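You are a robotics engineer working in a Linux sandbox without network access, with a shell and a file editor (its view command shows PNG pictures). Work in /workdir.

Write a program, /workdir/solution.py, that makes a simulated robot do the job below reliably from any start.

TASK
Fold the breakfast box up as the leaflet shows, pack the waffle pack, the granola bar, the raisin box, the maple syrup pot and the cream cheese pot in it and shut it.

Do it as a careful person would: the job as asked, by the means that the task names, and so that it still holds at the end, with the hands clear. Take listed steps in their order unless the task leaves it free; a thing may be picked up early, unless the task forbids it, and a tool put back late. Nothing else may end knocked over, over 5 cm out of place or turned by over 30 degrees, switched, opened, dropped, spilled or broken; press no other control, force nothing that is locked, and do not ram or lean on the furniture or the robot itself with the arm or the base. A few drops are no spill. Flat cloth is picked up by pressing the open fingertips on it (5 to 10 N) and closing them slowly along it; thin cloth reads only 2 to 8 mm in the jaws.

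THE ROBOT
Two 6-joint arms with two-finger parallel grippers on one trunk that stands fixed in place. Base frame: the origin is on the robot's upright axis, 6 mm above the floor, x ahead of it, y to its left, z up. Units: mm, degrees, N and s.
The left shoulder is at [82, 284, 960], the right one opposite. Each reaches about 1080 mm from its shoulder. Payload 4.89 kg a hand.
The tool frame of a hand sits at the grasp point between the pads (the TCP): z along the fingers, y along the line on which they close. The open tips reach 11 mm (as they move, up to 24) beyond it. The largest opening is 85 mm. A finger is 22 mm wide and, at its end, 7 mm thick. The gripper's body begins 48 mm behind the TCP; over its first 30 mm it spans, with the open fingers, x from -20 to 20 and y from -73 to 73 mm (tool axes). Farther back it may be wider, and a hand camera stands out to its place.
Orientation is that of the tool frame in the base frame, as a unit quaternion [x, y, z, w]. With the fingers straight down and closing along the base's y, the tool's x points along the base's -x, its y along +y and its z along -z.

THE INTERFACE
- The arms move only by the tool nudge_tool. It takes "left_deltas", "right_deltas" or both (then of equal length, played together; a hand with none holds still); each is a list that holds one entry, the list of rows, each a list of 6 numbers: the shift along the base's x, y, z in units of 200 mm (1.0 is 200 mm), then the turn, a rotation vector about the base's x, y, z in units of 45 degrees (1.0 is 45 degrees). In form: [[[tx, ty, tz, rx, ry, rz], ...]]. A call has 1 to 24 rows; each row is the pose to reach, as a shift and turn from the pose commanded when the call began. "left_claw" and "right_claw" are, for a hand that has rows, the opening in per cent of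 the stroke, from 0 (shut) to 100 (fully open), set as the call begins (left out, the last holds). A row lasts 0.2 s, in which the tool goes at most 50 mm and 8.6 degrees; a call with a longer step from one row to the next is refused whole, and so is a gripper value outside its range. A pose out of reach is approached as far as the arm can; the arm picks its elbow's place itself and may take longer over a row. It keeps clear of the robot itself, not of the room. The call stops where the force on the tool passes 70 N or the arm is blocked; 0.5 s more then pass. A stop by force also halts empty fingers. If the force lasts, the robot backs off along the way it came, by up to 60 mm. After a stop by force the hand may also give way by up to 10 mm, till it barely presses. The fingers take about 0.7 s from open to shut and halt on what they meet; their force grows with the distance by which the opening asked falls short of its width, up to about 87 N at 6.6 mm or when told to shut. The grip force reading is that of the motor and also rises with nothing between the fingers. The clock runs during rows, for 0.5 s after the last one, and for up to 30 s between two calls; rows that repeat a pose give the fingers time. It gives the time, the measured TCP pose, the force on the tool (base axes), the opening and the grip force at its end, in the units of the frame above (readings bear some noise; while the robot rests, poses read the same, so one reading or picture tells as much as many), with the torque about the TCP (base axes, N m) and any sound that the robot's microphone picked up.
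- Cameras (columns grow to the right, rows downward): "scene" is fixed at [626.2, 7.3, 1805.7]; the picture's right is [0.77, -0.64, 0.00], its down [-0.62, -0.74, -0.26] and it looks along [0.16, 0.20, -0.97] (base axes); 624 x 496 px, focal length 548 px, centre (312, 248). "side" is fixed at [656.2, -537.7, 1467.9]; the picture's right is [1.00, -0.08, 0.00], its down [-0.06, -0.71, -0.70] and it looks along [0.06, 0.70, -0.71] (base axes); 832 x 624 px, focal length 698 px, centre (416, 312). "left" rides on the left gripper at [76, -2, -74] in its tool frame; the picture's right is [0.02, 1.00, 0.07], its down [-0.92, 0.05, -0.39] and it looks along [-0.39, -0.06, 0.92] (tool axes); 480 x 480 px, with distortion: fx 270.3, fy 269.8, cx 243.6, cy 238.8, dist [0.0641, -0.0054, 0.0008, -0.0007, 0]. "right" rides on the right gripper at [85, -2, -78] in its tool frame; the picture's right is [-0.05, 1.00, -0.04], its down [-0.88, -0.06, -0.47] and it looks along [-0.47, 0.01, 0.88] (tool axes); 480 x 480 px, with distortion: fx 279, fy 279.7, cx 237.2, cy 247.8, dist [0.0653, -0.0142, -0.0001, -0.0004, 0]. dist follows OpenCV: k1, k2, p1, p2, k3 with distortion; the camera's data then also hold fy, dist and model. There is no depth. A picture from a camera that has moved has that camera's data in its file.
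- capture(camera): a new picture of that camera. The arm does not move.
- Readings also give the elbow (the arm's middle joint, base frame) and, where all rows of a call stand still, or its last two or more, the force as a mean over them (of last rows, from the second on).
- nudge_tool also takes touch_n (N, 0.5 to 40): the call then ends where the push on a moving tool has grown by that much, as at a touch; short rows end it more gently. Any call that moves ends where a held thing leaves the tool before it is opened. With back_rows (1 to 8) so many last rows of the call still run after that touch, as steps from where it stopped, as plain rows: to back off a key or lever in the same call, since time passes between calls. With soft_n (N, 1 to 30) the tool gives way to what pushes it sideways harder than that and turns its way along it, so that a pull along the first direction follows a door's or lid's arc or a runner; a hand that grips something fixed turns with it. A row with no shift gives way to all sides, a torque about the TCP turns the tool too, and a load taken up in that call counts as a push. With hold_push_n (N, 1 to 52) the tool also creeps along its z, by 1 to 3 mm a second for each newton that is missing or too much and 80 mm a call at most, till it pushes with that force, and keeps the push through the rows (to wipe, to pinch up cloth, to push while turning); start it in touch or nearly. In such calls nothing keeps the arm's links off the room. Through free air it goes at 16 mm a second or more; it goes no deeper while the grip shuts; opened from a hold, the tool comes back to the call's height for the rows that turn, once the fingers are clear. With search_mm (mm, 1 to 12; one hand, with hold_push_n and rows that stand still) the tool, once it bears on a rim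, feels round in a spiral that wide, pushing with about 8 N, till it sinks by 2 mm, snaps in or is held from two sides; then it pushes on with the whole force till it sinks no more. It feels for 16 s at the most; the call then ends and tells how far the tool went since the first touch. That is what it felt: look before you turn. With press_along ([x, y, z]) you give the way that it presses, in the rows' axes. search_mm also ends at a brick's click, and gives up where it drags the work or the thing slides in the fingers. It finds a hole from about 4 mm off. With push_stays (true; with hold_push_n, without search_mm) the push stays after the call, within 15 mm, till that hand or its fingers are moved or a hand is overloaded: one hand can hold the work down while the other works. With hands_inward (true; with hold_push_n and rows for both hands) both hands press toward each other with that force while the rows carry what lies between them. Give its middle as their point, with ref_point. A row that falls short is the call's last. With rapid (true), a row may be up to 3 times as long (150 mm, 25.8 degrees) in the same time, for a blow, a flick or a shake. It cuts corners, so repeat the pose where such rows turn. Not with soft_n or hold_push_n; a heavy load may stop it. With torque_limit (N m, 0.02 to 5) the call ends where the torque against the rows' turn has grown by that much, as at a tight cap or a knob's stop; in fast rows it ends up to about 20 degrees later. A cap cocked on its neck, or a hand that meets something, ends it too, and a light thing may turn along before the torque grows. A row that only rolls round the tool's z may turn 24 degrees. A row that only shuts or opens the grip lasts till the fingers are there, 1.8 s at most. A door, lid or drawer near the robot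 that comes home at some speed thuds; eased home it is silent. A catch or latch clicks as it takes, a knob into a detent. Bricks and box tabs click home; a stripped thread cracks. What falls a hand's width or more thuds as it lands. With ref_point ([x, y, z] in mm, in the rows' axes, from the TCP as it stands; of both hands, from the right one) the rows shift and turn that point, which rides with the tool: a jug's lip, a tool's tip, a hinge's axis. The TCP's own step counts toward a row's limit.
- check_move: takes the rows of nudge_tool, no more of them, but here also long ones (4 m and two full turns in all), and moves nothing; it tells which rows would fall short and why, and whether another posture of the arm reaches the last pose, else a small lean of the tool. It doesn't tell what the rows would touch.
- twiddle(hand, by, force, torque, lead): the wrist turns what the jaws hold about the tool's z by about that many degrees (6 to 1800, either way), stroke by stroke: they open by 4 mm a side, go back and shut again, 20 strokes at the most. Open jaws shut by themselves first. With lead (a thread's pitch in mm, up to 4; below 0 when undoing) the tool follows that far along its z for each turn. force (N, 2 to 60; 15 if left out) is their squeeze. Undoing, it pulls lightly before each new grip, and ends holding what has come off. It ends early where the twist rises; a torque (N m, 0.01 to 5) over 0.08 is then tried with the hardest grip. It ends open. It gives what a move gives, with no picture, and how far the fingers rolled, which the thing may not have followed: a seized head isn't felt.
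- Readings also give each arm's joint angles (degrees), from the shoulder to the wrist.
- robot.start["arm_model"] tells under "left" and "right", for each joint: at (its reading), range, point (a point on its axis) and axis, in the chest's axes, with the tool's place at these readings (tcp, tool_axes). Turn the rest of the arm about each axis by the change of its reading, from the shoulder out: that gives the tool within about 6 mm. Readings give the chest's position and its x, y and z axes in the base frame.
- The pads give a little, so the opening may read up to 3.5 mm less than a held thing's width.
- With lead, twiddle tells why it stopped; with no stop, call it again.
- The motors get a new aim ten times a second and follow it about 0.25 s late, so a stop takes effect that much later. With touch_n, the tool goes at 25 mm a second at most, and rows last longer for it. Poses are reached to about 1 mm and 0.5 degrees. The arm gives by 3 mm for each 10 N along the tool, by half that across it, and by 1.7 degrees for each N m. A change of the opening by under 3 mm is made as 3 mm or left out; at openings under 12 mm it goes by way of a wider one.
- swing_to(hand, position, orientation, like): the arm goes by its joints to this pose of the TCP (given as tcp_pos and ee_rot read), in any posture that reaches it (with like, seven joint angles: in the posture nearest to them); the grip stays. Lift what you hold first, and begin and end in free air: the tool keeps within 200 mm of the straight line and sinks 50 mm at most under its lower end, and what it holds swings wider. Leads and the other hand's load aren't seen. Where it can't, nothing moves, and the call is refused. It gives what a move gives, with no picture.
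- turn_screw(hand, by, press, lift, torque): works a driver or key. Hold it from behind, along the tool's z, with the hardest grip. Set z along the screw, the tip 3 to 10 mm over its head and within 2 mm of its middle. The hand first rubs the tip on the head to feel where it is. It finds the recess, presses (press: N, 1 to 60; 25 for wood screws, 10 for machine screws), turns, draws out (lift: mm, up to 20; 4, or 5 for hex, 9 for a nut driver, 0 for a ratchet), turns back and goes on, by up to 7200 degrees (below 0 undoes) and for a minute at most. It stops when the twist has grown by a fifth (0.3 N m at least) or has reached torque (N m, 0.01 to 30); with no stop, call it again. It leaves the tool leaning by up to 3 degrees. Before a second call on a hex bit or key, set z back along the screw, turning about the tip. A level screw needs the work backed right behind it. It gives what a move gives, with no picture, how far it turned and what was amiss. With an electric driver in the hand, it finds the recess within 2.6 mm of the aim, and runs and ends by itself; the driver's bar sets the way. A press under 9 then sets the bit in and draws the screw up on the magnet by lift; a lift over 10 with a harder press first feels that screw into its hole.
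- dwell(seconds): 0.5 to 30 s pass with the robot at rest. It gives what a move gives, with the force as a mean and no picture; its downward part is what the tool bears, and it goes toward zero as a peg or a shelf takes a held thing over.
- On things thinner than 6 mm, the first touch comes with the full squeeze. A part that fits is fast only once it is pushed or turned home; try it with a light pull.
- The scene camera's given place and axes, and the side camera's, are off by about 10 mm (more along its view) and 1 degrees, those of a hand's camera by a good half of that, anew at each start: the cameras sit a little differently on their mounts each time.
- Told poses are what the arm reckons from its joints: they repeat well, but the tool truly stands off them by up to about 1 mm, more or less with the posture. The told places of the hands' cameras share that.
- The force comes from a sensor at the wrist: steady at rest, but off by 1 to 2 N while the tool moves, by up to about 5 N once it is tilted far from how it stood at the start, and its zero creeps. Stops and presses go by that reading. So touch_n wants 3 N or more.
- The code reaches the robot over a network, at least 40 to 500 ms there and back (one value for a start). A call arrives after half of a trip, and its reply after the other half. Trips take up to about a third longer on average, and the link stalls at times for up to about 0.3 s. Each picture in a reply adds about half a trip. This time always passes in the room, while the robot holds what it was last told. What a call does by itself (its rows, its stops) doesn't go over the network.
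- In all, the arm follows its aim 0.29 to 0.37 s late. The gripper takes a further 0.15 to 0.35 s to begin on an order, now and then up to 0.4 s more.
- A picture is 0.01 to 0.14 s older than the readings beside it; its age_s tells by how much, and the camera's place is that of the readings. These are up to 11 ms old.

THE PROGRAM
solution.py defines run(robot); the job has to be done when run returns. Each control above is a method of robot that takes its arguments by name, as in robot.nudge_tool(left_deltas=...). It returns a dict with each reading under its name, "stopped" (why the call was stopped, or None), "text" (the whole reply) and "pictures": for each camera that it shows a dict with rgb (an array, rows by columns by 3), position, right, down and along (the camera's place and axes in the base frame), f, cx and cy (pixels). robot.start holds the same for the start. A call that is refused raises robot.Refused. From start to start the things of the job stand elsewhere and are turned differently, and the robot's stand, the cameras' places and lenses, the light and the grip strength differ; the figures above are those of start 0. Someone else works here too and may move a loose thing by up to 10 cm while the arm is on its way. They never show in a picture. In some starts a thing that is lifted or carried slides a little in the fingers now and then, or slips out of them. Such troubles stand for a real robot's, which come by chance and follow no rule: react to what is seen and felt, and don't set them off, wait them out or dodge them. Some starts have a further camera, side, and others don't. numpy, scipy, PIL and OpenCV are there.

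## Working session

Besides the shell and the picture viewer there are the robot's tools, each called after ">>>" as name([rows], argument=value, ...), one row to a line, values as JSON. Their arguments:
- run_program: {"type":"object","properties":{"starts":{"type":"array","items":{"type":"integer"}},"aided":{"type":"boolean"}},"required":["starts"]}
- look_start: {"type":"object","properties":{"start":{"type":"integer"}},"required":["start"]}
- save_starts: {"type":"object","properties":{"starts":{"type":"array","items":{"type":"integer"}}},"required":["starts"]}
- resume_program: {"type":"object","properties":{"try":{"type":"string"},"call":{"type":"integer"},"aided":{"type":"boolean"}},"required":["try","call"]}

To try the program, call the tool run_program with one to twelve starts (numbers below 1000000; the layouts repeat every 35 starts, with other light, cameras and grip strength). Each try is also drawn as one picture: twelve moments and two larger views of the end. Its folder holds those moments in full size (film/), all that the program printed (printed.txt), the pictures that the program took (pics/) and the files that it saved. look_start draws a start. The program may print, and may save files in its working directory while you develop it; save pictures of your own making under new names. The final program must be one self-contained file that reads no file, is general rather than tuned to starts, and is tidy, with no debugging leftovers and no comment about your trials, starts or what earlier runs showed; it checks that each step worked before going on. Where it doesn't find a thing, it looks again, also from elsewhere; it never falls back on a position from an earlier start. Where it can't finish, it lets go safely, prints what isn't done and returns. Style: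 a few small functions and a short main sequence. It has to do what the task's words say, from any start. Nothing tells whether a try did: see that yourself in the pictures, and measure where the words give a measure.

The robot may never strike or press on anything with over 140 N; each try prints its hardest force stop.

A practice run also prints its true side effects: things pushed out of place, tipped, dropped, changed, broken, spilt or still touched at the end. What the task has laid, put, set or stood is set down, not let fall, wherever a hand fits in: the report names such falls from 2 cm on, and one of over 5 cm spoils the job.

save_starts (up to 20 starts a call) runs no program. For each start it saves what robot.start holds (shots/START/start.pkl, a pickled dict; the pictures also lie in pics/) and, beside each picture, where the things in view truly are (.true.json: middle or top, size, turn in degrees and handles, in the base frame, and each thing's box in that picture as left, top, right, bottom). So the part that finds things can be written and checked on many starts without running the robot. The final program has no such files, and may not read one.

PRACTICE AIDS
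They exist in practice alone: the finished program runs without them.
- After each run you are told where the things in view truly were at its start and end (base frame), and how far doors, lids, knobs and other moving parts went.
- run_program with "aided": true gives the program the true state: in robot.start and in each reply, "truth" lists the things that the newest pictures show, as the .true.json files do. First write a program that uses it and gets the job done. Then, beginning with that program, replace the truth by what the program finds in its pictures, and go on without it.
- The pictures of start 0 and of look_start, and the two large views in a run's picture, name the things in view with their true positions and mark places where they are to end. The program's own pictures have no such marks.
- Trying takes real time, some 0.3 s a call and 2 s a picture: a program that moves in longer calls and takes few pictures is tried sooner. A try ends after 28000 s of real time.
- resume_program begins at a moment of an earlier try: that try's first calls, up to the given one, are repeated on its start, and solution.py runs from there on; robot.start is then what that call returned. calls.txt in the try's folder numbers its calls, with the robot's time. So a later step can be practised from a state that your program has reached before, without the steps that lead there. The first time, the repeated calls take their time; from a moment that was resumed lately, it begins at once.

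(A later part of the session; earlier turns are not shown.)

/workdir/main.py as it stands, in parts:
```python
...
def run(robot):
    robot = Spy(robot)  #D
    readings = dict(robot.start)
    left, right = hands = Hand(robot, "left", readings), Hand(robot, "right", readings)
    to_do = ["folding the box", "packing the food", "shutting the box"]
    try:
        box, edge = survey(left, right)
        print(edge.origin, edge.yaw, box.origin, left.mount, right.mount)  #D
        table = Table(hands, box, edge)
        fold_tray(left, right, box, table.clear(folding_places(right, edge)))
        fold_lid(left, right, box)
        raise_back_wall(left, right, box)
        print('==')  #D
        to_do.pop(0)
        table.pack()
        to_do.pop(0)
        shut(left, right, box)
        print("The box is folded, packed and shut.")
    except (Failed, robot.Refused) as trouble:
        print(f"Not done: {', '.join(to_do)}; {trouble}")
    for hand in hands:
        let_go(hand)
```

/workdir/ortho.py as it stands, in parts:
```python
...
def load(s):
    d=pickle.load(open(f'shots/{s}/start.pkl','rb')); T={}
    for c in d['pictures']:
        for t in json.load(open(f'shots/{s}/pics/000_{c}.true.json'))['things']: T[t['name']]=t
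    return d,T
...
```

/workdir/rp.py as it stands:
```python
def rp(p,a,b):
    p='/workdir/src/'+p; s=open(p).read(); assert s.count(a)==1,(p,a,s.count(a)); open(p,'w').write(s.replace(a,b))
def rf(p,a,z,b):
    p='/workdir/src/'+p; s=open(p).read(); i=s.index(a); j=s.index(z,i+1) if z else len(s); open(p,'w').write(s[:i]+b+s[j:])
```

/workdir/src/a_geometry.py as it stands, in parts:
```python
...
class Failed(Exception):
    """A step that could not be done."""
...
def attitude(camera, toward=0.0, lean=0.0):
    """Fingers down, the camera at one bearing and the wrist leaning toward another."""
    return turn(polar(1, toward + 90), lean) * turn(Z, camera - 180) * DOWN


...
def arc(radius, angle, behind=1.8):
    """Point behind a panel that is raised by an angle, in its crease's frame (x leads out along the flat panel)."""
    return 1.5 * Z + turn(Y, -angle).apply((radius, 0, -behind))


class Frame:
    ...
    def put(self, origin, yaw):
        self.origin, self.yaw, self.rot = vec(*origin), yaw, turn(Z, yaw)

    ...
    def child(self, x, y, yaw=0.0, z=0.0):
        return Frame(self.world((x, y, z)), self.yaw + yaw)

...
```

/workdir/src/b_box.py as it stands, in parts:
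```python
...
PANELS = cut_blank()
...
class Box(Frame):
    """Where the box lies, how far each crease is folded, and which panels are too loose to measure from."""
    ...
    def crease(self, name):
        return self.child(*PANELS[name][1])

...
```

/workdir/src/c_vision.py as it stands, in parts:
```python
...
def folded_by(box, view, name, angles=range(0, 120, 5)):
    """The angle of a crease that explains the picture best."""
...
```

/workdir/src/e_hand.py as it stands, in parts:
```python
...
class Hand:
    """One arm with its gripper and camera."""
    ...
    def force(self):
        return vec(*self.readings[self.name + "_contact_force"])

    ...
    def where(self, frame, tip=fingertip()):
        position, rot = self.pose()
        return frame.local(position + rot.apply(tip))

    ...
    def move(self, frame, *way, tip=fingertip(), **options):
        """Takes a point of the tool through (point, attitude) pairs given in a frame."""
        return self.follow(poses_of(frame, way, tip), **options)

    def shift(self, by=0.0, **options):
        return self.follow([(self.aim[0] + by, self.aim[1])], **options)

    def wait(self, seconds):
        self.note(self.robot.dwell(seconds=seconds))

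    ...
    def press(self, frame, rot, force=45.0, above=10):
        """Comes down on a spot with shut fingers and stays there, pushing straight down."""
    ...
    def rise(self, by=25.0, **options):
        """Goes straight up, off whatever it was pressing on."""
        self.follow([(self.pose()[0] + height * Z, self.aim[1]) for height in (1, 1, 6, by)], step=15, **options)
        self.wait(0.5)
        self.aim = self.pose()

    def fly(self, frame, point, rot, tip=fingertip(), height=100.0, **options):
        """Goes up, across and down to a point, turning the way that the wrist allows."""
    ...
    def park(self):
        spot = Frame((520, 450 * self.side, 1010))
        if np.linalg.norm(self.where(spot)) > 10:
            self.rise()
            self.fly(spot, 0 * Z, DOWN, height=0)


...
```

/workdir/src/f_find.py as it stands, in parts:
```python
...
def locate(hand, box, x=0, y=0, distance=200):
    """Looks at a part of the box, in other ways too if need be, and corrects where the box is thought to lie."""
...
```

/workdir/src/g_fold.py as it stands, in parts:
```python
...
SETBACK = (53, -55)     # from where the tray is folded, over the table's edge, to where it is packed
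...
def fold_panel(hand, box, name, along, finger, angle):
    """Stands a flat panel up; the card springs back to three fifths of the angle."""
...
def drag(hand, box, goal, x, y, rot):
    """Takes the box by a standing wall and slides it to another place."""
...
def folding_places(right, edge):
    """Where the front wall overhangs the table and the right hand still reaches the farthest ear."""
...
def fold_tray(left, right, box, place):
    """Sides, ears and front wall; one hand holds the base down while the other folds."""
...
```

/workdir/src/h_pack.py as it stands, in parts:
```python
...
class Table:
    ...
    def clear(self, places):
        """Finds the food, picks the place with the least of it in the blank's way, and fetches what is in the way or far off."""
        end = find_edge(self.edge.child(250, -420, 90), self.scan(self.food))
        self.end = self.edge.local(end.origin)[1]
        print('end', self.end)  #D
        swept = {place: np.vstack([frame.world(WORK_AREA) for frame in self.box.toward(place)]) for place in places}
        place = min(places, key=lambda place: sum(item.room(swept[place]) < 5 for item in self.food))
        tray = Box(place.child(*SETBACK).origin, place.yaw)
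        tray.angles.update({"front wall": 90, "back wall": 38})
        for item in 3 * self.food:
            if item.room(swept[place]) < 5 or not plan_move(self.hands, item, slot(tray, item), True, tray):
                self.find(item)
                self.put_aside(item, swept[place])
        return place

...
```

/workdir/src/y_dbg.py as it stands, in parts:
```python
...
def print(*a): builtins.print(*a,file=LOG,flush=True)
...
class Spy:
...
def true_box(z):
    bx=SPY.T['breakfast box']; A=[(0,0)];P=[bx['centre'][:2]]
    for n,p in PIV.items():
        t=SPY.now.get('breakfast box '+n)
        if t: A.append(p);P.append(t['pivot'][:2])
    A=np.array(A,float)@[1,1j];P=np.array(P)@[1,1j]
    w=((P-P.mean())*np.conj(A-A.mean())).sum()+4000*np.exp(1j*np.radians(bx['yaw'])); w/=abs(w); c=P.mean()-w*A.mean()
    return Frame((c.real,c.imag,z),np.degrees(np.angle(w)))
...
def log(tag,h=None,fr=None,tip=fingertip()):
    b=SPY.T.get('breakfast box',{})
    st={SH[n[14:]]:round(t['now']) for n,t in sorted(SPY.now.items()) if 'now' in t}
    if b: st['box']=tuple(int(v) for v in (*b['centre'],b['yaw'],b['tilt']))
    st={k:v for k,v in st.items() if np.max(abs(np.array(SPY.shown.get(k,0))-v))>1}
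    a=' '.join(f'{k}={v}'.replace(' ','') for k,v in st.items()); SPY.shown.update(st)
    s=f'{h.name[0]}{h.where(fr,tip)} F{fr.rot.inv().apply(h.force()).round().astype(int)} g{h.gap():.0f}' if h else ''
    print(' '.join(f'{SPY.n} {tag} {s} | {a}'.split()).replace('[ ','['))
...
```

View /workdir/runs/048_start180/film.png

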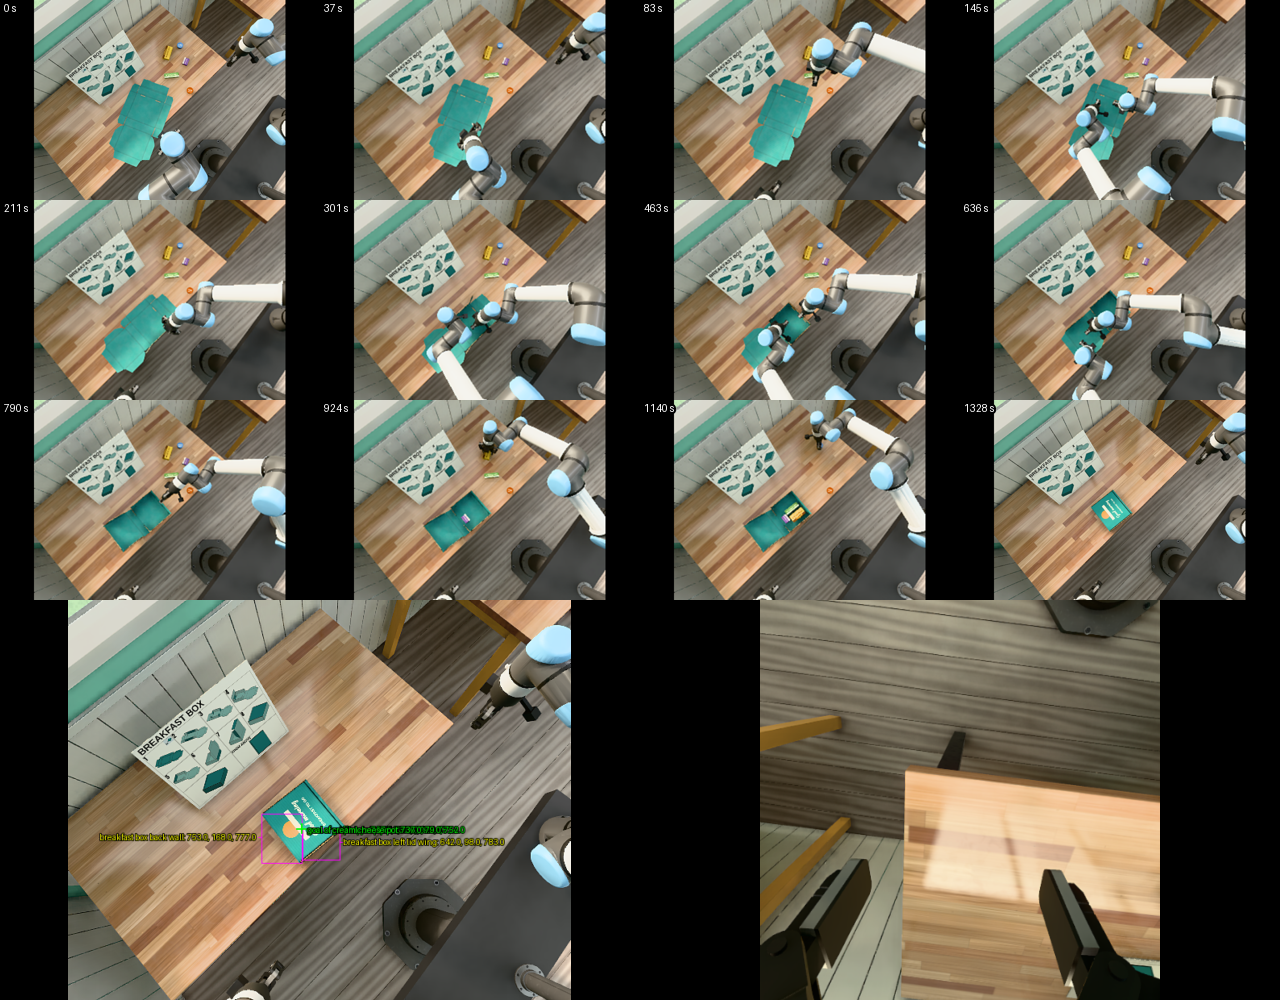

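```bash
cd /workdir && python3 - <<'E'
from ortho import load
import numpy as np,cv2,os
ims=[]
for s in sorted(int(x) for x in os.listdir('shots')):
    d,T=load(s)
    for c,p in d['pictures'].items():
        if c not in('scene','side'): continue
        b=T['breakfast box']['centre']; P=np.array([b[0]+370,b[1],b[2]+110])-p['position']
        w=P@p['along'];u=P@p['right']/w*p['f']+p['cx'];v=P@p['down']/w*p['f']+p['cy']
        h,W,_=p['rgb'].shape; r=270*p['f']/w
        if r*.7<u<W-r*.7 and r*.6<v<h-r*.6:
            ims.append((P[0]/np.linalg.norm(P)*r,s,cv2.resize(cv2.getRectSubPix(np.ascontiguousarray(p['rgb'][:,:,::-1]),(int(2*r),int(2*r)),(u,v)),(480,480),interpolation=cv2.INTER_CUBIC)))
ims.sort(key=lambda e:-e[0]); print([(int(a),b) for a,b,_ in ims[:6]])
cv2.imwrite('v/a.png',np.vstack([np.hstack([e[2] for e in ims[i:i+3]]) for i in (0,3)]))
E
```

```text
[(135, 10), (135, 23), (132, 7), (130, 1008), (128, 1003), (125, 15)]
```

View /workdir/v/a.png

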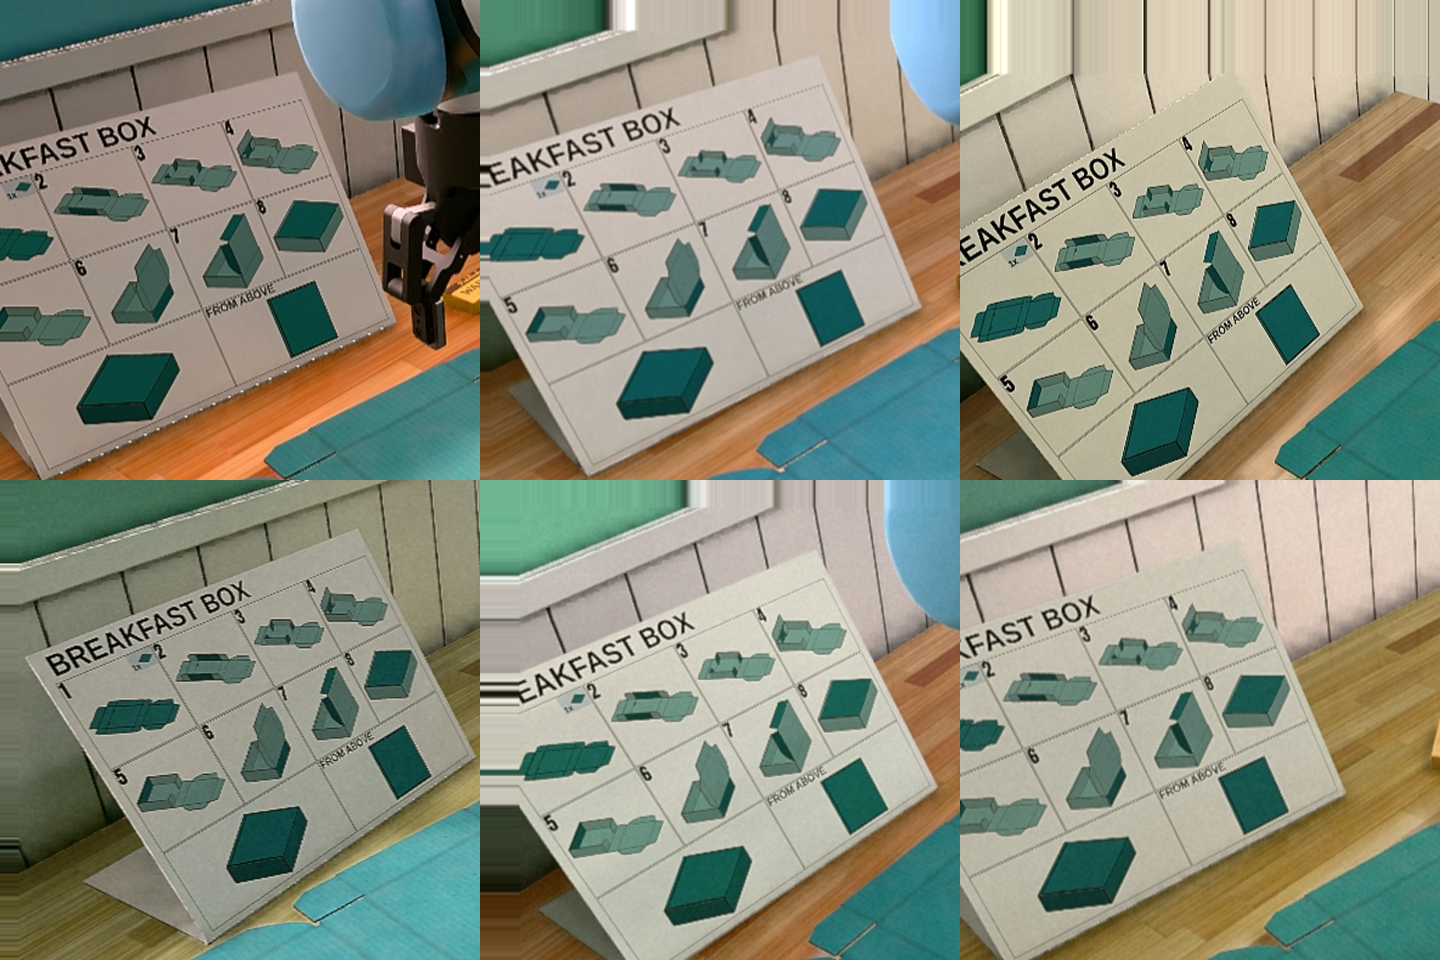

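```bash
cd /workdir && cp -r src src_v1 && cp main.py src_v1/main.txt && grep -E '^[0-9]+ (top|drag)' runs/048_start176/log.txt runs/048_start154/log.txt | cut -c1-150; head -2 runs/048_start176/log.txt; python3 - <<'E'
from rp import *
rf('e_hand.py','    def press','    def rise','''    def press(self, frame, rot, force=45.0, above=10, by_way_of=()):
        """Comes down on a spot with shut fingers and stays there, pushing straight down."""
        first, *rest = [(point, rot) for point in (*by_way_of, above * Z)]
        self.fly(frame, *first, gap=0)
        self.move(frame, *rest)
        free = self.force()
        while (self.force() - free)[2] < 5:
            if self.where(frame)[2] < -above:
                raise Failed(f"the {self.name} hand felt nothing to press on")
            self.shift(-4 * Z)
        for share in (0.6, 1, 1):
            self.shift((self.force() - free - share * force * Z) / (4, 4, 2.5), step=5)

''')
rf('g_fold.py','    drag(right, box, box.child(*SETBACK)',None,'\n\n')
rf('i_shut.py','def push_upright','def shut','''def lid_sprung_back(right, box):
    """Measures how far up the back wall stays by itself; only the shut lid holds it upright."""
    box.loose, box.angles["back wall"] = set(COVER), 35
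    box.angles["back wall"] = folded_by(box, locate(right, box, 0, 40), "back wall", range(0, 70, 3))
    log(f'back wall seen {box.angles["back wall"]}')  #D
    return box.angles["back wall"]


def raise_back_wall(left, right, box):
    """Lifts the lid where it overhangs the table and creases the back wall upright."""
    hold_front(right, box)
    corner, under = box.crease("back wall").child(0, 115), attitude(90, 45, 45)
    way = [(arc(188, 0, 25) + 50 * Y, under)] + [(arc(188, a, max(25 - a / 4, 7)), under) for a in range(0, 91, 6)]
    left.fly(corner, *way[0], gap=0)
    left.move(corner, *way[:2]); log('under', left, box)  #D
    left.move(corner, *way[:7][2:]); log('30', left, box)  #D
    left.move(corner, *way[7:])
    left.wait(7)
    log('upright', left, box)  #D
    left.move(corner, *way[::-1])
    left.park()
    right.rise()
    if lid_sprung_back(right, box) < 15:
        raise Failed("the back wall did not go up")


def fold_lid(left, right, box):
    """Stands the wings and the flap up, with the lid held back on the table."""
    locate(right, box)
    rot, swing = attitude(90, 160, 28), [arc(104, a, -6) - (104, 0, 0) for a in range(60, 0, -5)]
    right.press(box.crease("back wall").child(104, 0), rot, by_way_of=swing)
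    log('laid', right, box)  #D
    box.loose, box.angles["back wall"] = set(PANELS) - COVER, 0
    fold_panel(left, box, "right wing", 0, 1, 158)
    fold_panel(left, box, "left wing", 0, -1, 158)
    fold_panel(left, box, "flap", 0, 1, 120)
    left.park()
    right.rise(8)
    right.move(box.crease("back wall").child(104, 0), *[(point, rot) for point in swing[::-1]])
    lid_sprung_back(right, box)


def push_upright(left, box):
    """Gets behind the half-raised lid and pushes it upright; gives the way that it took."""
    way = [((x, 0, 35), attitude(90, 0, 55)) for x in (280, 205)]
    way += [(arc(205, a, np.interp(a, [25, 70], [15, 6])), attitude(90, 0, 58 - a / 7)) for a in np.linspace(20, 90, 12)]
    left.fly(box.crease("back wall"), *way[0], gap=0, height=230)
    left.move(box.crease("back wall"), *way)
    log('upright', left, box)  #D
    return way


''')
rp('i_shut.py','def hold_front','''COVER = {"back wall", "lid", "flap", "left wing", "right wing"}


def hold_front''')
E
cat > k2.py <<'E'
def run(robot):
    robot=Spy(robot); rd=dict(robot.start); L,R=Hand(robot,'left',rd),Hand(robot,'right',rd)
    L.mount[:]=LM; R.mount[:]=RM
    box=Box((0,0,0),0); t=true_box(ZZ); box.put(t.origin,t.yaw)
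    box.angles.update({n:90 for n in PANELS if n not in COVER and n!='base'})
    R.rise()
    raise_back_wall(L,R,box)
    drag(R, box, box.child(*SETBACK), 0, -88, attitude(180))
    fold_lid(L,R,box)
    R.wait(20); log('end')
E
```

```text
runs/048_start176/log.txt:154 drag r[-101.2 -45.1 24.8] F[0 -1 1] g3 | LS=90 box=(625,204,744,6,0)
runs/048_start176/log.txt:298 top 2 r[-24.5 -83.7 55.1] F[-2 1 24] g0 | IW=87 WT=92
runs/048_start176/log.txt:307 drag r[0.1 -88.5 25.4] F[-1 1 0] g10 | box=(683,159,744,5,0)
runs/048_start154/log.txt:314 drag r[-101.4 -46.1 25.1] F[0 0 1] g3 | box=(647,251,733,1,0)
runs/048_start154/log.txt:469 top 2 r[-24.6 -84.1 54.8] F[-2 0 22] g0 | IW=88 WT=91
runs/048_start154/log.txt:478 drag r[0.2 -87.9 25.9] F[0 1 1] g10 | box=(700,198,733,1,0)
43 survey 0.98 err[-1. 1.7 -0.5] -0.6 | box=(753,206,744,10,0)
[562.9 189.4 742. ] 5.5 [752.  207.6 742. ] [-2.9  0.6  7.3  0.7 -0.  -0.6] [-0.8  1.5 -7.   0.5  0.3 -0.9]
```

```bash
cd /workdir && echo "LM=[-2.9,0.6,7.3,0.7,0,-0.6]; RM=[-0.8,1.5,-7,0.5,0.3,-0.9]; ZZ=742.0" >> k2.py && ./bd k2.py
```

```text
(no output)
```

>>> resume_program(try="048_start176", call=298, aided=true)

```text
start 176: the program ran to its end; ended at 927 s after 146 calls; force stops 0; side effects: none; picture: runs/049_start176/film.png
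truly, at the start (base frame, mm): breakfast box middle [752.0, 206.0, 744.0], turned 10.0 degrees; waffle pack middle [998.0, 97.0, 752.0], turned 124.0 degrees; breakfast box inside top [752.0, 208.0, 745.0], turned 10.0 degrees; granola bar middle [827.0, -163.0, 751.0], turned -166.0 degrees; raisin box middle [787.0, -79.0, 751.0], turned -68.0 degrees; maple syrup pot middle [690.0, -74.0, 751.0], turned 101.0 degrees; cream cheese pot middle [689.0, -176.0, 751.0], turned -9.0 degrees; breakfast box left back ear middle [606.0, 300.0, 744.0], turned to 0.0 degrees (shut 90.0, open 0.0); breakfast box back wall middle [732.0, 322.0, 744.0], turned to -0.0 degrees (shut 90.0, open 0.0); breakfast box left lid wing middle [595.0, 417.0, 744.0], turned to 0.0 degrees (shut 90.0, open 0.0); breakfast box lid middle [712.0, 434.0, 744.0], turned to 0.0 degrees (shut 90.0, open 0.0); breakfast box left side middle [626.0, 184.0, 744.0], turned to 0.0 degrees (shut 90.0, open 0.0); breakfast box right back ear middle [858.0, 344.0, 744.0], turned to 0.0 degrees (shut 90.0, open 0.0); breakfast box right lid wing middle [827.0, 458.0, 744.0], turned to 0.0 degrees (shut 90.0, open 0.0); breakfast box lid flap middle [693.0, 541.0, 744.0], turned to 0.0 degrees (shut 90.0, open 0.0); breakfast box right side middle [878.0, 228.0, 744.0], turned to 0.0 degrees (shut 90.0, open 0.0)
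truly, at the end (base frame, mm): breakfast box middle [685.0, 155.0, 744.0], turned 1.0 degrees; waffle pack middle [882.0, -51.0, 752.0], turned 86.0 degrees; breakfast box inside top [685.0, 157.0, 745.0], turned 1.0 degrees; granola bar middle [827.0, -163.0, 751.0], turned -166.0 degrees; raisin box middle [787.0, -79.0, 751.0], turned -68.0 degrees; maple syrup pot middle [690.0, -74.0, 751.0], turned 101.0 degrees; cream cheese pot middle [689.0, -176.0, 751.0], turned -9.0 degrees; breakfast box wall top middle [687.0, 66.0, 797.0], turned to 91.0 degrees (shut 90.0, open 0.0); breakfast box left side middle [584.0, 153.0, 770.0], turned to 89.8 degrees (shut 90.0, open 0.0); breakfast box left back ear middle [612.0, 244.0, 770.0], turned to 86.2 degrees (shut 90.0, open 0.0); breakfast box left front ear middle [614.0, 65.0, 770.0], turned to 89.6 degrees (shut 90.0, open 0.0); breakfast box inner wall middle [687.0, 70.0, 771.0], turned to 88.3 degrees (shut 90.0, open 0.0); breakfast box front wall middle [687.0, 63.0, 770.0], turned to 89.5 degrees (shut 90.0, open 0.0); breakfast box lid flap middle [681.0, 444.0, 871.0], turned to 69.7 degrees (shut 90.0, open 0.0); breakfast box left lid wing middle [587.0, 362.0, 829.0], turned to 93.9 degrees (shut 90.0, open 0.0); breakfast box back wall middle [684.0, 270.0, 757.0], turned to 28.5 degrees (shut 90.0, open 0.0)
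truly, parts that move: breakfast box left back ear turns from 90 (shut) to 0 (open) degrees: 0 at the start, -17.9 to 146.9 on the way, 86.2 at the end; breakfast box back wall turns from 90 (shut) to 0 (open) degrees: -0 at the start, -0.2 to 31.1 on the way, 28.5 at the end; breakfast box left lid wing turns from 90 (shut) to 0 (open) degrees: 0 at the start, 0 to 156.8 on the way, 93.9 at the end; breakfast box lid turns from 90 (shut) to 0 (open) degrees: 0 at the start, -1.3 to 11 on the way, -1 at the end; breakfast box left side turns from 90 (shut) to 0 (open) degrees: 0 at the start, 0 to 148.6 on the way, 89.8 at the end; breakfast box right back ear turns from 90 (shut) to 0 (open) degrees: 0 at the start, -28 to 145.9 on the way, 85.7 at the end; breakfast box right lid wing turns from 90 (shut) to 0 (open) degrees: 0 at the start, 0 to 158.1 on the way, 94.7 at the end; breakfast box lid flap turns from 90 (shut) to 0 (open) degrees: 0 at the start, 0 to 119.9 on the way, 69.7 at the end
```

```bash
cd /workdir && ./lg
```

```text
5 locate r 0.96 err[0.4 0.7 -0.5] -0.3 | FW=90 IW=87 lbe=86 lfe=90 LS=90 rbe=86 rfe=90 RS=90 WT=92 box=(625,209,744,5,0)
12 hold r[-0.4 -83.8 57.7] F[-4 -3 21] g0 |
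14 under l[-114.8 279.6 -23.8] F[-2 0 -1] g0 | box=(631,209,744,2,0)
15 30 l[-114.4 263.3 80.6] F[-1 -1 -2] g0 | lw=3 LID=11 box=(632,210,751,1,4)
17 upright l[-114.4 98.5 189.4] F[-1 0 -1] g0 | LID=9
26 locate r 0.97 err[-0.1 0.3 -0.5] -0.3 | BW=31 lw=1 box=(633,210,744,1,0)
26 back wall seen 30 |
29 locate r 0.97 err[0.2 0.4 -0.5] -0.4 |
33 drag r[-0.4 -87.4 24.9] F[0 1 1] g10 | box=(686,156,744,1,0)
40 locate r 0.96 err[0.5 0.2 -0.5] -0.4 |
47 laid r[-0.7 195.8 4.7] F[-3 -5 41] g0 | BW=29 LID=0 box=(685,168,788,1,29)
50 locate l 0.99 err[-1.5 -5.1 -44.5] -0.5 |
52 down l[53.3 -0.1 0.3] F[2 0 6] g86 |
57 push l[43.7 -0.3 1.3] F[14 0 0] g86 |
64 off | rw=11
73 dwell l[-31.8 -0.6 14.2] F[2 -1 4] g86 | rw=158
77 locate l 0.98 err[-1.8 -4.7 -44.5] -0.5 | rw=95
77 right wing seen 95 |
80 locate l 0.95 err[-2.1 -6.3 -44.5] -0.5 |
82 down l[51.8 0.5 -3.2] F[0 0 0] g85 |
84 push l[49.1 -0.1 -2.4] F[15 -3 -1] g86 |
91 off |
100 dwell l[-34.1 -0.2 15.1] F[2 1 3] g86 | lw=157
104 locate l 0.94 err[-1.9 -6.4 -44.5] -0.5 | lw=94
104 left wing seen 75 |
107 locate l 0.99 err[-2.6 -5.6 -44.5] -0.6 |
109 down l[52.2 -0.2 0.3] F[2 1 8] g86 |
116 push l[41.7 -0.2 0.7] F[19 1 1] g86 |
123 off | flap=10
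132 dwell l[-17.3 -0.6 31.1] F[2 -1 2] g86 | flap=119
136 locate l 0.98 err[-2.5 -5.6 -44.5] -0.6 | flap=70
136 flap seen 70 |
145 locate r 0.95 err[0.4 0.5 -0.5] -0.5 | box=(685,155,744,1,0)
145 back wall seen 27 |
146 end |
```

```bash
cd /workdir && cat > k3.py <<'E'
def run(robot):
    robot=Spy(robot); rd=dict(robot.start); L,R=Hand(robot,'left',rd),Hand(robot,'right',rd)
    print(L.force(),R.force(),rd['left_torque'],rd['right_torque'])
    for c in ('scene','side','left','right'):
        try: robot.capture(camera=c)
        except Exception as e: print(e)
E
./bd k3.py
```

```text
(no output)
```

>>> resume_program(try="049_start176", call=382, aided=true)

```text
start 176: the program ran to its end; ended at 804 s after 4 calls; force stops 0; side effects: bb box lid is still touched; picture: runs/050_start176/film.png
truly, at the start (base frame, mm): breakfast box middle [752.0, 206.0, 744.0], turned 10.0 degrees; waffle pack middle [998.0, 97.0, 752.0], turned 124.0 degrees; breakfast box inside top [752.0, 208.0, 745.0], turned 10.0 degrees; granola bar middle [827.0, -163.0, 751.0], turned -166.0 degrees; raisin box middle [787.0, -79.0, 751.0], turned -68.0 degrees; maple syrup pot middle [690.0, -74.0, 751.0], turned 101.0 degrees; cream cheese pot middle [689.0, -176.0, 751.0], turned -9.0 degrees; breakfast box left back ear middle [606.0, 300.0, 744.0], turned to 0.0 degrees (shut 90.0, open 0.0); breakfast box back wall middle [732.0, 322.0, 744.0], turned to -0.0 degrees (shut 90.0, open 0.0); breakfast box left lid wing middle [595.0, 417.0, 744.0], turned to 0.0 degrees (shut 90.0, open 0.0); breakfast box lid middle [712.0, 434.0, 744.0], turned to 0.0 degrees (shut 90.0, open 0.0); breakfast box left side middle [626.0, 184.0, 744.0],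 turned to 0.0 degrees (shut 90.0, open 0.0); breakfast box right back ear middle [858.0, 344.0, 744.0], turned to 0.0 degrees (shut 90.0, open 0.0); breakfast box right lid wing middle [827.0, 458.0, 744.0], turned to 0.0 degrees (shut 90.0, open 0.0); breakfast box lid flap middle [693.0, 541.0, 744.0], turned to 0.0 degrees (shut 90.0, open 0.0); breakfast box right side middle [878.0, 228.0, 744.0], turned to 0.0 degrees (shut 90.0, open 0.0)
truly, at the end (base frame, mm): breakfast box middle [685.0, 168.0, 788.0], turned 1.0 degrees; waffle pack middle [882.0, -51.0, 752.0], turned 86.0 degrees; breakfast box inside top [685.0, 170.0, 788.0], turned 1.0 degrees; granola bar middle [827.0, -163.0, 751.0], turned -166.0 degrees; raisin box middle [787.0, -79.0, 751.0], turned -68.0 degrees; maple syrup pot middle [690.0, -74.0, 751.0], turned 101.0 degrees; cream cheese pot middle [689.0, -176.0, 751.0], turned -9.0 degrees; breakfast box left lid wing middle [564.0, 389.0, 744.0], turned to 1.4 degrees (shut 90.0, open 0.0); breakfast box lid middle [682.0, 388.0, 744.0], turned to 0.0 degrees (shut 90.0, open 0.0); breakfast box back wall middle [684.0, 275.0, 744.0], turned to 28.6 degrees (shut 90.0, open 0.0); breakfast box left back ear middle [612.0, 258.0, 768.0], turned to 86.2 degrees (shut 90.0, open 0.0); breakfast box right back ear middle [756.0, 261.0, 768.0], turned to 85.7 degrees (shut 90.0, open 0.0); breakfast box right lid wing middle [777.0, 393.0, 764.0], turned to 94.7 degrees (shut 90.0, open 0.0); breakfast box lid flap middle [680.0, 496.0, 744.0], turned to 0.1 degrees (shut 90.0, open 0.0); breakfast box right side middle [787.0, 182.0, 811.0], turned to 89.7 degrees (shut 90.0, open 0.0); breakfast box wall top middle [686.0, 115.0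, 877.0], turned to 91.0 degrees (shut 90.0, open 0.0)
truly, parts that move: breakfast box left back ear turns from 90 (shut) to 0 (open) degrees: 0 at the start, 0 to 86.9 on the way, 86.2 at the end; breakfast box back wall turns from 90 (shut) to 0 (open) degrees: -0 at the start, -0.1 to 31.1 on the way, 28.6 at the end; breakfast box left lid wing turns from 90 (shut) to 0 (open) degrees: 0 at the start, 0 to 2.9 on the way, 1.4 at the end; breakfast box lid turns from 90 (shut) to 0 (open) degrees: 0 at the start, -1.3 to 11 on the way, 0 at the end; breakfast box left side turns from 90 (shut) to 0 (open) degrees: 0 at the start, 0 to 89.9 on the way, 89.8 at the end; breakfast box right back ear turns from 90 (shut) to 0 (open) degrees: 0 at the start, 0 to 86.3 on the way, 85.7 at the end; breakfast box right lid wing turns from 90 (shut) to 0 (open) degrees: 0 at the start, 0 to 158.1 on the way, 94.7 at the end; breakfast box lid flap turns from 90 (shut) to 0 (open) degrees: 0 at the start, 0 to 0.1 on the way, 0.1 at the end
```

```bash
cd /workdir && ./lg; ls runs/050*/pics | tail; head -3 runs/049*/calls.txt; tail -1 runs/049*/calls.txt
```

```text
[-14.9   3.3  -1.4] [-2.  -3.9 40.9] [0.01, 0.1, 0.0] [0.6, 0.37, 0.15]
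436_scene.json
436_scene.png
437_side.json
437_side.png
438_left.json
438_left.png
439_right.json
439_right.png
1 1.8 s nudge_tool
2 3.0 s dwell
3 5.9 s nudge_tool
444 927.4 s dwell
```

```bash
cd /workdir && python3 - <<'E'
import cv2,json,numpy as np
d='runs/050_start176/pics/'
def crop(n,P,r):
    p=json.load(open(d+n+'.json')); im=cv2.imread(d+n+'.png'); P=np.array(P)-p['position']; w=P@p['along']
    u=P@p['right']/w*p['f']+p['cx'];v=P@p['down']/w*p['f']+p['cy']; r=int(r*p['f']/w)
    return cv2.resize(cv2.getRectSubPix(im,(2*r,2*r),(u,v)),(480,480),interpolation=cv2.INTER_CUBIC)
cv2.imwrite('v/a.png',np.hstack([crop('436_scene',(620,330,850),230),crop('437_side',(620,330,850),230),cv2.imread(d+'438_left.png')]))
E
```

```text
(no output)
```

View /workdir/v/a.png

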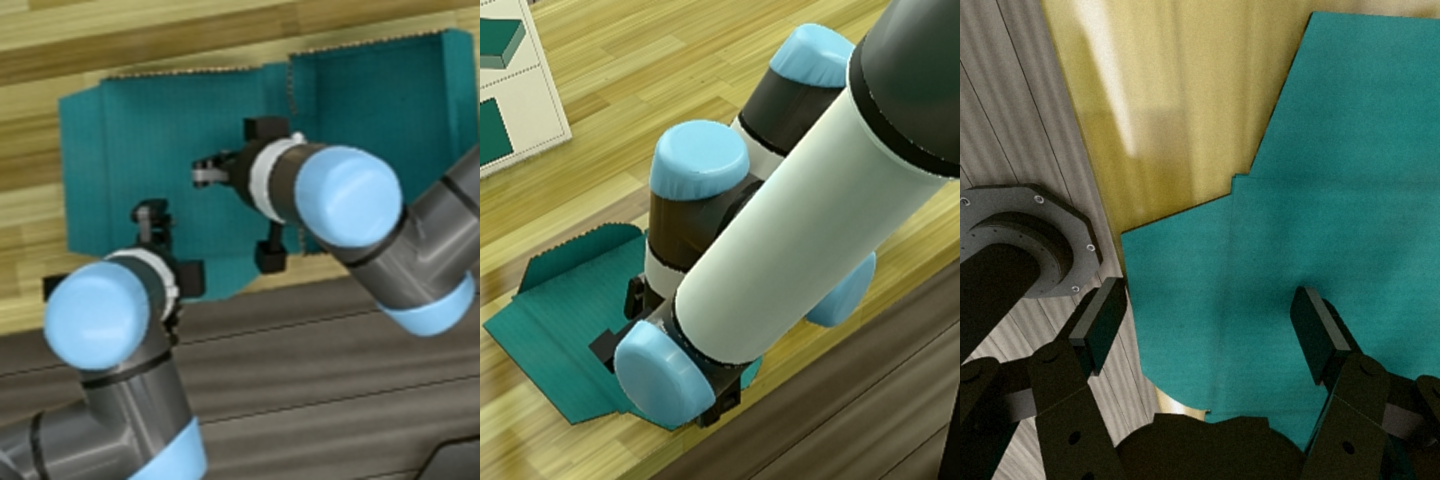

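```bash
cd /workdir && python3 - <<'E'
from rp import *
rp('i_shut.py','''    hold_front(right, box)
    corner, under = box.crease("back wall").child(0, 115), attitude(90, 45, 45)
    way = [(arc(188, 0, 25) + 50 * Y, under)] + [(arc(188, a, max(25 - a / 4, 7)), under) for a in range(0, 91, 6)]
''','''    locate(right, box)
    right.press(box.child(0, 10), attitude(180, -100, 25))
    corner, under = box.crease("back wall").child(0, 126), attitude(90, 50, 45)
    way = [(arc(182, 0, 35) + 45 * Y, under)] + [(arc(182, a, 35 - a / 3.1), under) for a in range(0, 91, 6)]
''')
rp('i_shut.py',"log('upright', left, box)  #D\n    left.move(corner","log('upright', left, box); left.robot.capture(camera='scene'); left.robot.capture(camera='side'); right.shift(); log('')  #D\n    left.move(corner")
E
sed -i 's/drag(R, box, box.child(\*SETBACK)/drag(R, box, t.child(*SETBACK)/; s/R.wait(20); log(.end.)/shut(L,R,box)/' k2.py; ./bd k2.py
```

```text
(no output)
```

>>> resume_program(try="048_start176", call=298, aided=true)

```text
start 176: the program crashed; ended at 663 s after 13 calls; force stops 0; side effects: bb box is still touched; picture: runs/051_start176/film.png
truly, at the start (base frame, mm): breakfast box middle [752.0, 206.0, 744.0], turned 10.0 degrees; waffle pack middle [998.0, 97.0, 752.0], turned 124.0 degrees; breakfast box inside top [752.0, 208.0, 745.0], turned 10.0 degrees; granola bar middle [827.0, -163.0, 751.0], turned -166.0 degrees; raisin box middle [787.0, -79.0, 751.0], turned -68.0 degrees; maple syrup pot middle [690.0, -74.0, 751.0], turned 101.0 degrees; cream cheese pot middle [689.0, -176.0, 751.0], turned -9.0 degrees; breakfast box left back ear middle [606.0, 300.0, 744.0], turned to 0.0 degrees (shut 90.0, open 0.0); breakfast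 box back wall middle [732.0, 322.0, 744.0], turned to -0.0 degrees (shut 90.0, open 0.0); breakfast box left lid wing middle [595.0, 417.0, 744.0], turned to 0.0 degrees (shut 90.0, open 0.0); breakfast box lid middle [712.0, 434.0, 744.0], turned to 0.0 degrees (shut 90.0, open 0.0); breakfast box left side middle [626.0, 184.0, 744.0], turned to 0.0 degrees (shut 90.0, open 0.0); breakfast box right back ear middle [858.0, 344.0, 744.0], turned to 0.0 degrees (shut 90.0, open 0.0); breakfast box right lid wing middle [827.0, 458.0, 744.0], turned to 0.0 degrees (shut 90.0, open 0.0); breakfast box lid flap middle [693.0, 541.0, 744.0], turned to 0.0 degrees (shut 90.0, open 0.0); breakfast box right side middle [878.0, 228.0, 744.0], turned to 0.0 degrees (shut 90.0, open 0.0)
truly, at the end (base frame, mm): breakfast box middle [626.0, 209.0, 744.0], turned 5.0 degrees; waffle pack middle [882.0, -51.0, 752.0], turned 86.0 degrees; breakfast box inside top [625.0, 211.0, 745.0], turned 5.0 degrees; granola bar middle [827.0, -163.0, 751.0], turned -166.0 degrees; raisin box middle [787.0, -79.0, 751.0], turned -68.0 degrees; maple syrup pot middle [690.0, -74.0, 751.0], turned 101.0 degrees; cream cheese pot middle [689.0, -176.0, 751.0], turned -9.0 degrees; breakfast box inner wall middle [634.0, 125.0, 770.0], turned to 86.8 degrees (shut 90.0, open 0.0); breakfast box front wall middle [634.0, 118.0, 770.0], turned to 89.5 degrees (shut 90.0, open 0.0); breakfast box wall top middle [634.0, 121.0, 797.0], turned to 92.4 degrees (shut 90.0, open 0.0); breakfast box left side middle [525.0, 200.0, 770.0], turned to 89.9 degrees (shut 90.0, open 0.0); breakfast box right side middle [727.0, 219.0, 770.0], turned to 89.7 degrees (shut 90.0, open 0.0); breakfast box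 left back ear middle [545.0, 292.0, 770.0], turned to 86.4 degrees (shut 90.0, open 0.0); breakfast box right back ear middle [689.0, 306.0, 770.0], turned to 85.9 degrees (shut 90.0, open 0.0); breakfast box back wall middle [615.0, 327.0, 744.0], turned to 0.0 degrees (shut 90.0, open 0.0); breakfast box left lid wing middle [486.0, 432.0, 744.0], turned to 0.0 degrees (shut 90.0, open 0.0)
truly, parts that move: breakfast box left back ear turns from 90 (shut) to 0 (open) degrees: 0 at the start, 0 to 86.4 on the way, 86.4 at the end; breakfast box back wall turns from 90 (shut) to 0 (open) degrees: -0 at the start, -0.1 to -0 on the way, 0 at the end; breakfast box left lid wing turns from 90 (shut) to 0 (open) degrees: 0 at the start, 0 to 0 on the way, 0 at the end; breakfast box lid turns from 90 (shut) to 0 (open) degrees: 0 at the start, 0 to 0.1 on the way, -0 at the end; breakfast box left side turns from 90 (shut) to 0 (open) degrees: 0 at the start, 0 to 89.9 on the way, 89.9 at the end; breakfast box right back ear turns from 90 (shut) to 0 (open) degrees: 0 at the start, 0 to 85.9 on the way, 85.9 at the end; breakfast box right lid wing turns from 90 (shut) to 0 (open) degrees: 0 at the start, 0 to 0 on the way, 0 at the end; breakfast box lid flap turns from 90 (shut) to 0 (open) degrees: 0 at the start, 0 to 0 on the way, 0 at the end
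Traceback (most recent call last):
  File "solution.py", line 1078, in run
    raise_back_wall(L,R,box)
    ~~~~~~~~~~~~~~~^^^^^^^^^
  File "solution.py", line 949, in raise_back_wall
    left.fly(corner, *way[0], gap=0)
    ~~~~~~~~^^^^^^^^^^^^^^^^^^^^^^^^
  File "solution.py", line 487, in fly
    self.follow(across + [(p1, r1)], **options)
    ~~~~~~~~~~~^^^^^^^^^^^^^^^^^^^^^^^^^^^^^^^^
  File "solution.py", line 440, in follow
    raise Failed(f"the {self.name} hand stopped: {self.readings['stopped'] or 'out of reach'}")
<run_path>.Failed: the left hand stopped: out of reach
```

```bash
cd /workdir && ./lg | grep -vE 'locate|down|dwell'; ls runs/051*/pics | grep -E 'scene|side' | tail -4
```

```text
   ! 13 left hand out of reach, approached as far as the arm can: row 10 (row 10: t
```

```bash
cd /workdir && python3 - <<'E'
from rp import *
rp('i_shut.py','''child(0, 126), attitude(90, 50, 45)
    way = [(arc(182, 0, 35) + 45 * Y, under)] + [(arc(182, a, 35 - a / 3.1), under) for a in range(0, 91, 6)]
''','''child(0, 118), attitude(90, 30, 50)
    way = [((235, 20, -30), under)] + [(arc(194, a, 32 - a / 3.4), under) for a in range(0, 91, 6)]
''')
E
./bd k2.py
```

```text
(no output)
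```

>>> resume_program(try="048_start176", call=298, aided=true)

```text
start 176: the program crashed; ended at 947 s after 175 calls; force stops 0; side effects: none; picture: runs/052_start176/film.png
truly, at the start (base frame, mm): breakfast box middle [752.0, 206.0, 744.0], turned 10.0 degrees; waffle pack middle [998.0, 97.0, 752.0], turned 124.0 degrees; breakfast box inside top [752.0, 208.0, 745.0], turned 10.0 degrees; granola bar middle [827.0, -163.0, 751.0], turned -166.0 degrees; raisin box middle [787.0, -79.0, 751.0], turned -68.0 degrees; maple syrup pot middle [690.0, -74.0, 751.0], turned 101.0 degrees; cream cheese pot middle [689.0, -176.0, 751.0], turned -9.0 degrees; breakfast box left back ear middle [606.0, 300.0, 744.0], turned to 0.0 degrees (shut 90.0, open 0.0); breakfast box back wall middle [732.0, 322.0, 744.0], turned to -0.0 degrees (shut 90.0, open 0.0); breakfast box left lid wing middle [595.0, 417.0, 744.0], turned to 0.0 degrees (shut 90.0, open 0.0); breakfast box lid middle [712.0, 434.0, 744.0], turned to 0.0 degrees (shut 90.0, open 0.0); breakfast box left side middle [626.0, 184.0, 744.0], turned to 0.0 degrees (shut 90.0, open 0.0); breakfast box right back ear middle [858.0, 344.0, 744.0], turned to 0.0 degrees (shut 90.0, open 0.0); breakfast box right lid wing middle [827.0, 458.0, 744.0], turned to 0.0 degrees (shut 90.0, open 0.0); breakfast box lid flap middle [693.0, 541.0, 744.0], turned to 0.0 degrees (shut 90.0, open 0.0); breakfast box right side middle [878.0, 228.0, 744.0], turned to 0.0 degrees (shut 90.0, open 0.0)
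truly, at the end (base frame, mm): breakfast box middle [683.0, 171.0, 788.0], turned 5.0 degrees; waffle pack middle [882.0, -51.0, 752.0], turned 86.0 degrees; breakfast box inside top [683.0, 173.0, 789.0], turned 5.0 degrees; granola bar middle [827.0, -163.0, 751.0], turned -166.0 degrees; raisin box middle [787.0, -79.0, 751.0], turned -68.0 degrees; maple syrup pot middle [690.0, -74.0, 751.0], turned 101.0 degrees; breakfast box front wall middle [689.0, 103.0, 856.0], turned to 89.5 degrees (shut 90.0, open 0.0); breakfast box inner wall middle [689.0, 110.0, 853.0], turned to 88.8 degrees (shut 90.0, open 0.0); breakfast box wall top middle [688.0, 119.0, 877.0], turned to 90.4 degrees (shut 90.0, open 0.0); breakfast box right side middle [783.0, 193.0, 812.0], turned to 89.7 degrees (shut 90.0, open 0.0); breakfast box left side middle [581.0, 174.0, 812.0], turned to 89.8 degrees (shut 90.0, open 0.0); breakfast box right back ear middle [746.0, 269.0, 768.0], turned to 85.6 degrees (shut 90.0, open 0.0); breakfast box left back ear middle [602.0, 255.0, 768.0], turned to 86.2 degrees (shut 90.0, open 0.0); breakfast box back wall middle [673.0, 277.0, 744.0], turned to 29.6 degrees (shut 90.0, open 0.0); breakfast box left lid wing middle [567.0, 384.0, 765.0], turned to 94.7 degrees (shut 90.0, open 0.0); breakfast box lid flap middle [653.0, 483.0, 765.0], turned to 69.3 degrees (shut 90.0, open 0.0)
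truly, parts that move: breakfast box left back ear turns from 90 (shut) to 0 (open) degrees: 0 at the start, 0 to 89.2 on the way, 86.2 at the end; breakfast box back wall turns from 90 (shut) to 0 (open) degrees: -0 at the start, -0.1 to 83.2 on the way, 29.6 at the end; breakfast box left lid wing turns from 90 (shut) to 0 (open) degrees: 0 at the start, 0 to 159.1 on the way, 94.7 at the end; breakfast box lid turns from 90 (shut) to 0 (open) degrees: 0 at the start, -1.1 to 0.1 on the way, -0.7 at the end; breakfast box left side turns from 90 (shut) to 0 (open) degrees: 0 at the start, 0 to 89.9 on the way, 89.8 at the end; breakfast box right back ear turns from 90 (shut) to 0 (open) degrees: 0 at the start, 0 to 89.2 on the way, 85.6 at the end; breakfast box right lid wing turns from 90 (shut) to 0 (open) degrees: 0 at the start, 0 to 158.8 on the way, 94.8 at the end; breakfast box lid flap turns from 90 (shut) to 0 (open) degrees: 0 at the start, 0 to 119.3 on the way, 69.3 at the end
Traceback (most recent call last):
  File "solution.py", line 1081, in run
    shut(L,R,box)
    ~~~~^^^^^^^^^
  File "solution.py", line 995, in shut
    hold_front(right, box)
    ~~~~~~~~~~^^^^^^^^^^^^
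  File "solution.py", line 931, in hold_front
    right.press(box.child(0, -84, z=53), attitude(180, -90, 50), 20, above=14)
    ~~~~~~~~~~~^^^^^^^^^^^^^^^^^^^^^^^^^^^^^^^^^^^^^^^^^^^^^^^^^^^^^^^^^^^^^^^
  File "solution.py", line 466, in press
    raise Failed(f"the {self.name} hand felt nothing to press on")
<run_path>.Failed: the right hand felt nothing to press on
```

```bash
cd /workdir && ./lg | grep -vE 'locate|down|dwell'; ls runs/052*/pics | grep -E 'scene|side' | tail -4
```

```text
14 under l[-118. 285.9 -29.9] F[-1 1 -1] g0 |
15 30 l[-117.8 271.5 78.1] F[0 1 -1] g0 | BW=20
17 upright l[-117.4 97.2 196. ] F[0 1 0] g0 | BW=83 lbe=89 rbe=89
20 |
29 back wall seen 33 |
36 drag r[0.3 -88.5 24.9] F[-1 1 0] g10 | IW=89 rbe=86 box=(684,159,744,6,0)
50 laid r[-0. 196. 4.8] F[-4 -6 42] g0 | BW=30 box=(682,171,789,6,30)
60 push l[44.1 -0.1 0.9] F[15 -1 0] g86 |
67 off | rw=12
80 right wing seen 95 |
90 push l[44.2 0.2 -1.5] F[16 -2 1] g86 |
97 off | lw=11
110 left wing seen 115 |
122 push l[41.8 -0. 1.4] F[18 -1 0] g86 |
129 off | flap=11
142 flap seen 70 |
157 back wall seen 0 |
365_scene.json
365_scene.png
366_side.json
366_side.png
```

```bash
cd /workdir && cp src_v1/e_hand.py src/e_hand.py && python3 - <<'E'
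from rp import *
rf('i_shut.py','def raise_back_wall','def shut','''def raise_back_wall(left, right, box):
    """Lifts the lid where it overhangs the table and creases the back wall upright."""
    locate(right, box)
    right.press(box.child(0, 10), attitude(180, -100, 25))
    corner, under = box.crease("back wall").child(0, 118), attitude(90, 30, 50)
    way = [((235, 20, -30), under)] + [(arc(194, a, 32 - a / 3.6), under) for a in np.linspace(0, 95, 17)]
    left.fly(corner, *way[0], gap=0)
    left.move(corner, *way)
    left.wait(7)
    log('upright', left, box)  #D
    left.move(corner, *way[::-1])
    left.park()
    right.rise()
    if lid_sprung_back(right, box) < 15:
        raise Failed("the back wall did not go up")


def fold_lid(left, right, box):
    """Tips the box onto its lid, stands the wings and the flap up, and tips it back."""
    locate(right, box)
    right.press(box.child(0, 186), attitude(180, -110, 28), above=85)
    log('laid', right, box)  #D
    box.loose, box.angles["back wall"] = set(PANELS) - COVER, 0
    fold_panel(left, box, "right wing", 0, 1, 158)
    log('held', right, box)  #D
    fold_panel(left, box, "left wing", 0, -1, 158)
    fold_panel(left, box, "flap", 0, 1, 120)
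    left.park()
    right.park()
    log('let go')  #D
    left.press(box.child(0, 20), attitude(180, 100, 25), 10, above=65)
    left.park()
    if lid_sprung_back(right, box) < 15:
        raise Failed("the box did not tip back onto its base")


def push_upright(left, box):
    """Gets behind the half-raised lid and pushes it upright."""
    way = [((x, 0, 35), attitude(90, 0, 55)) for x in (280, 205)]
    way += [(arc(205, a, np.interp(a, [25, 70], [15, 6])), attitude(90, 0, 58 - a / 7)) for a in np.linspace(20, 90, 12)]
    left.fly(box.crease("back wall"), *way[0], gap=0, height=230)
    left.move(box.crease("back wall"), *way)
    log('upright', left, box)  #D


''')
rp('e_hand.py','if self.where(frame)[2] < -above:','if self.where(frame)[2] < -25:')
rp('h_pack.py','"back wall": 38','"back wall": 30')
s=open('main.py').read()
s=s.replace('''        fold_tray(left, right, box, table.clear(folding_places(right, edge)))
        fold_lid(left, right, box)
        raise_back_wall(left, right, box)
''','''        place = table.clear(folding_places(right, edge))
        fold_tray(left, right, box, place)
        raise_back_wall(left, right, box)
        drag(right, box, place.child(*SETBACK), 0, -88, attitude(180))
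        fold_lid(left, right, box)
''')
open('main.py','w').write(s)
E
./bd k2.py
```

```text
(no output)
```

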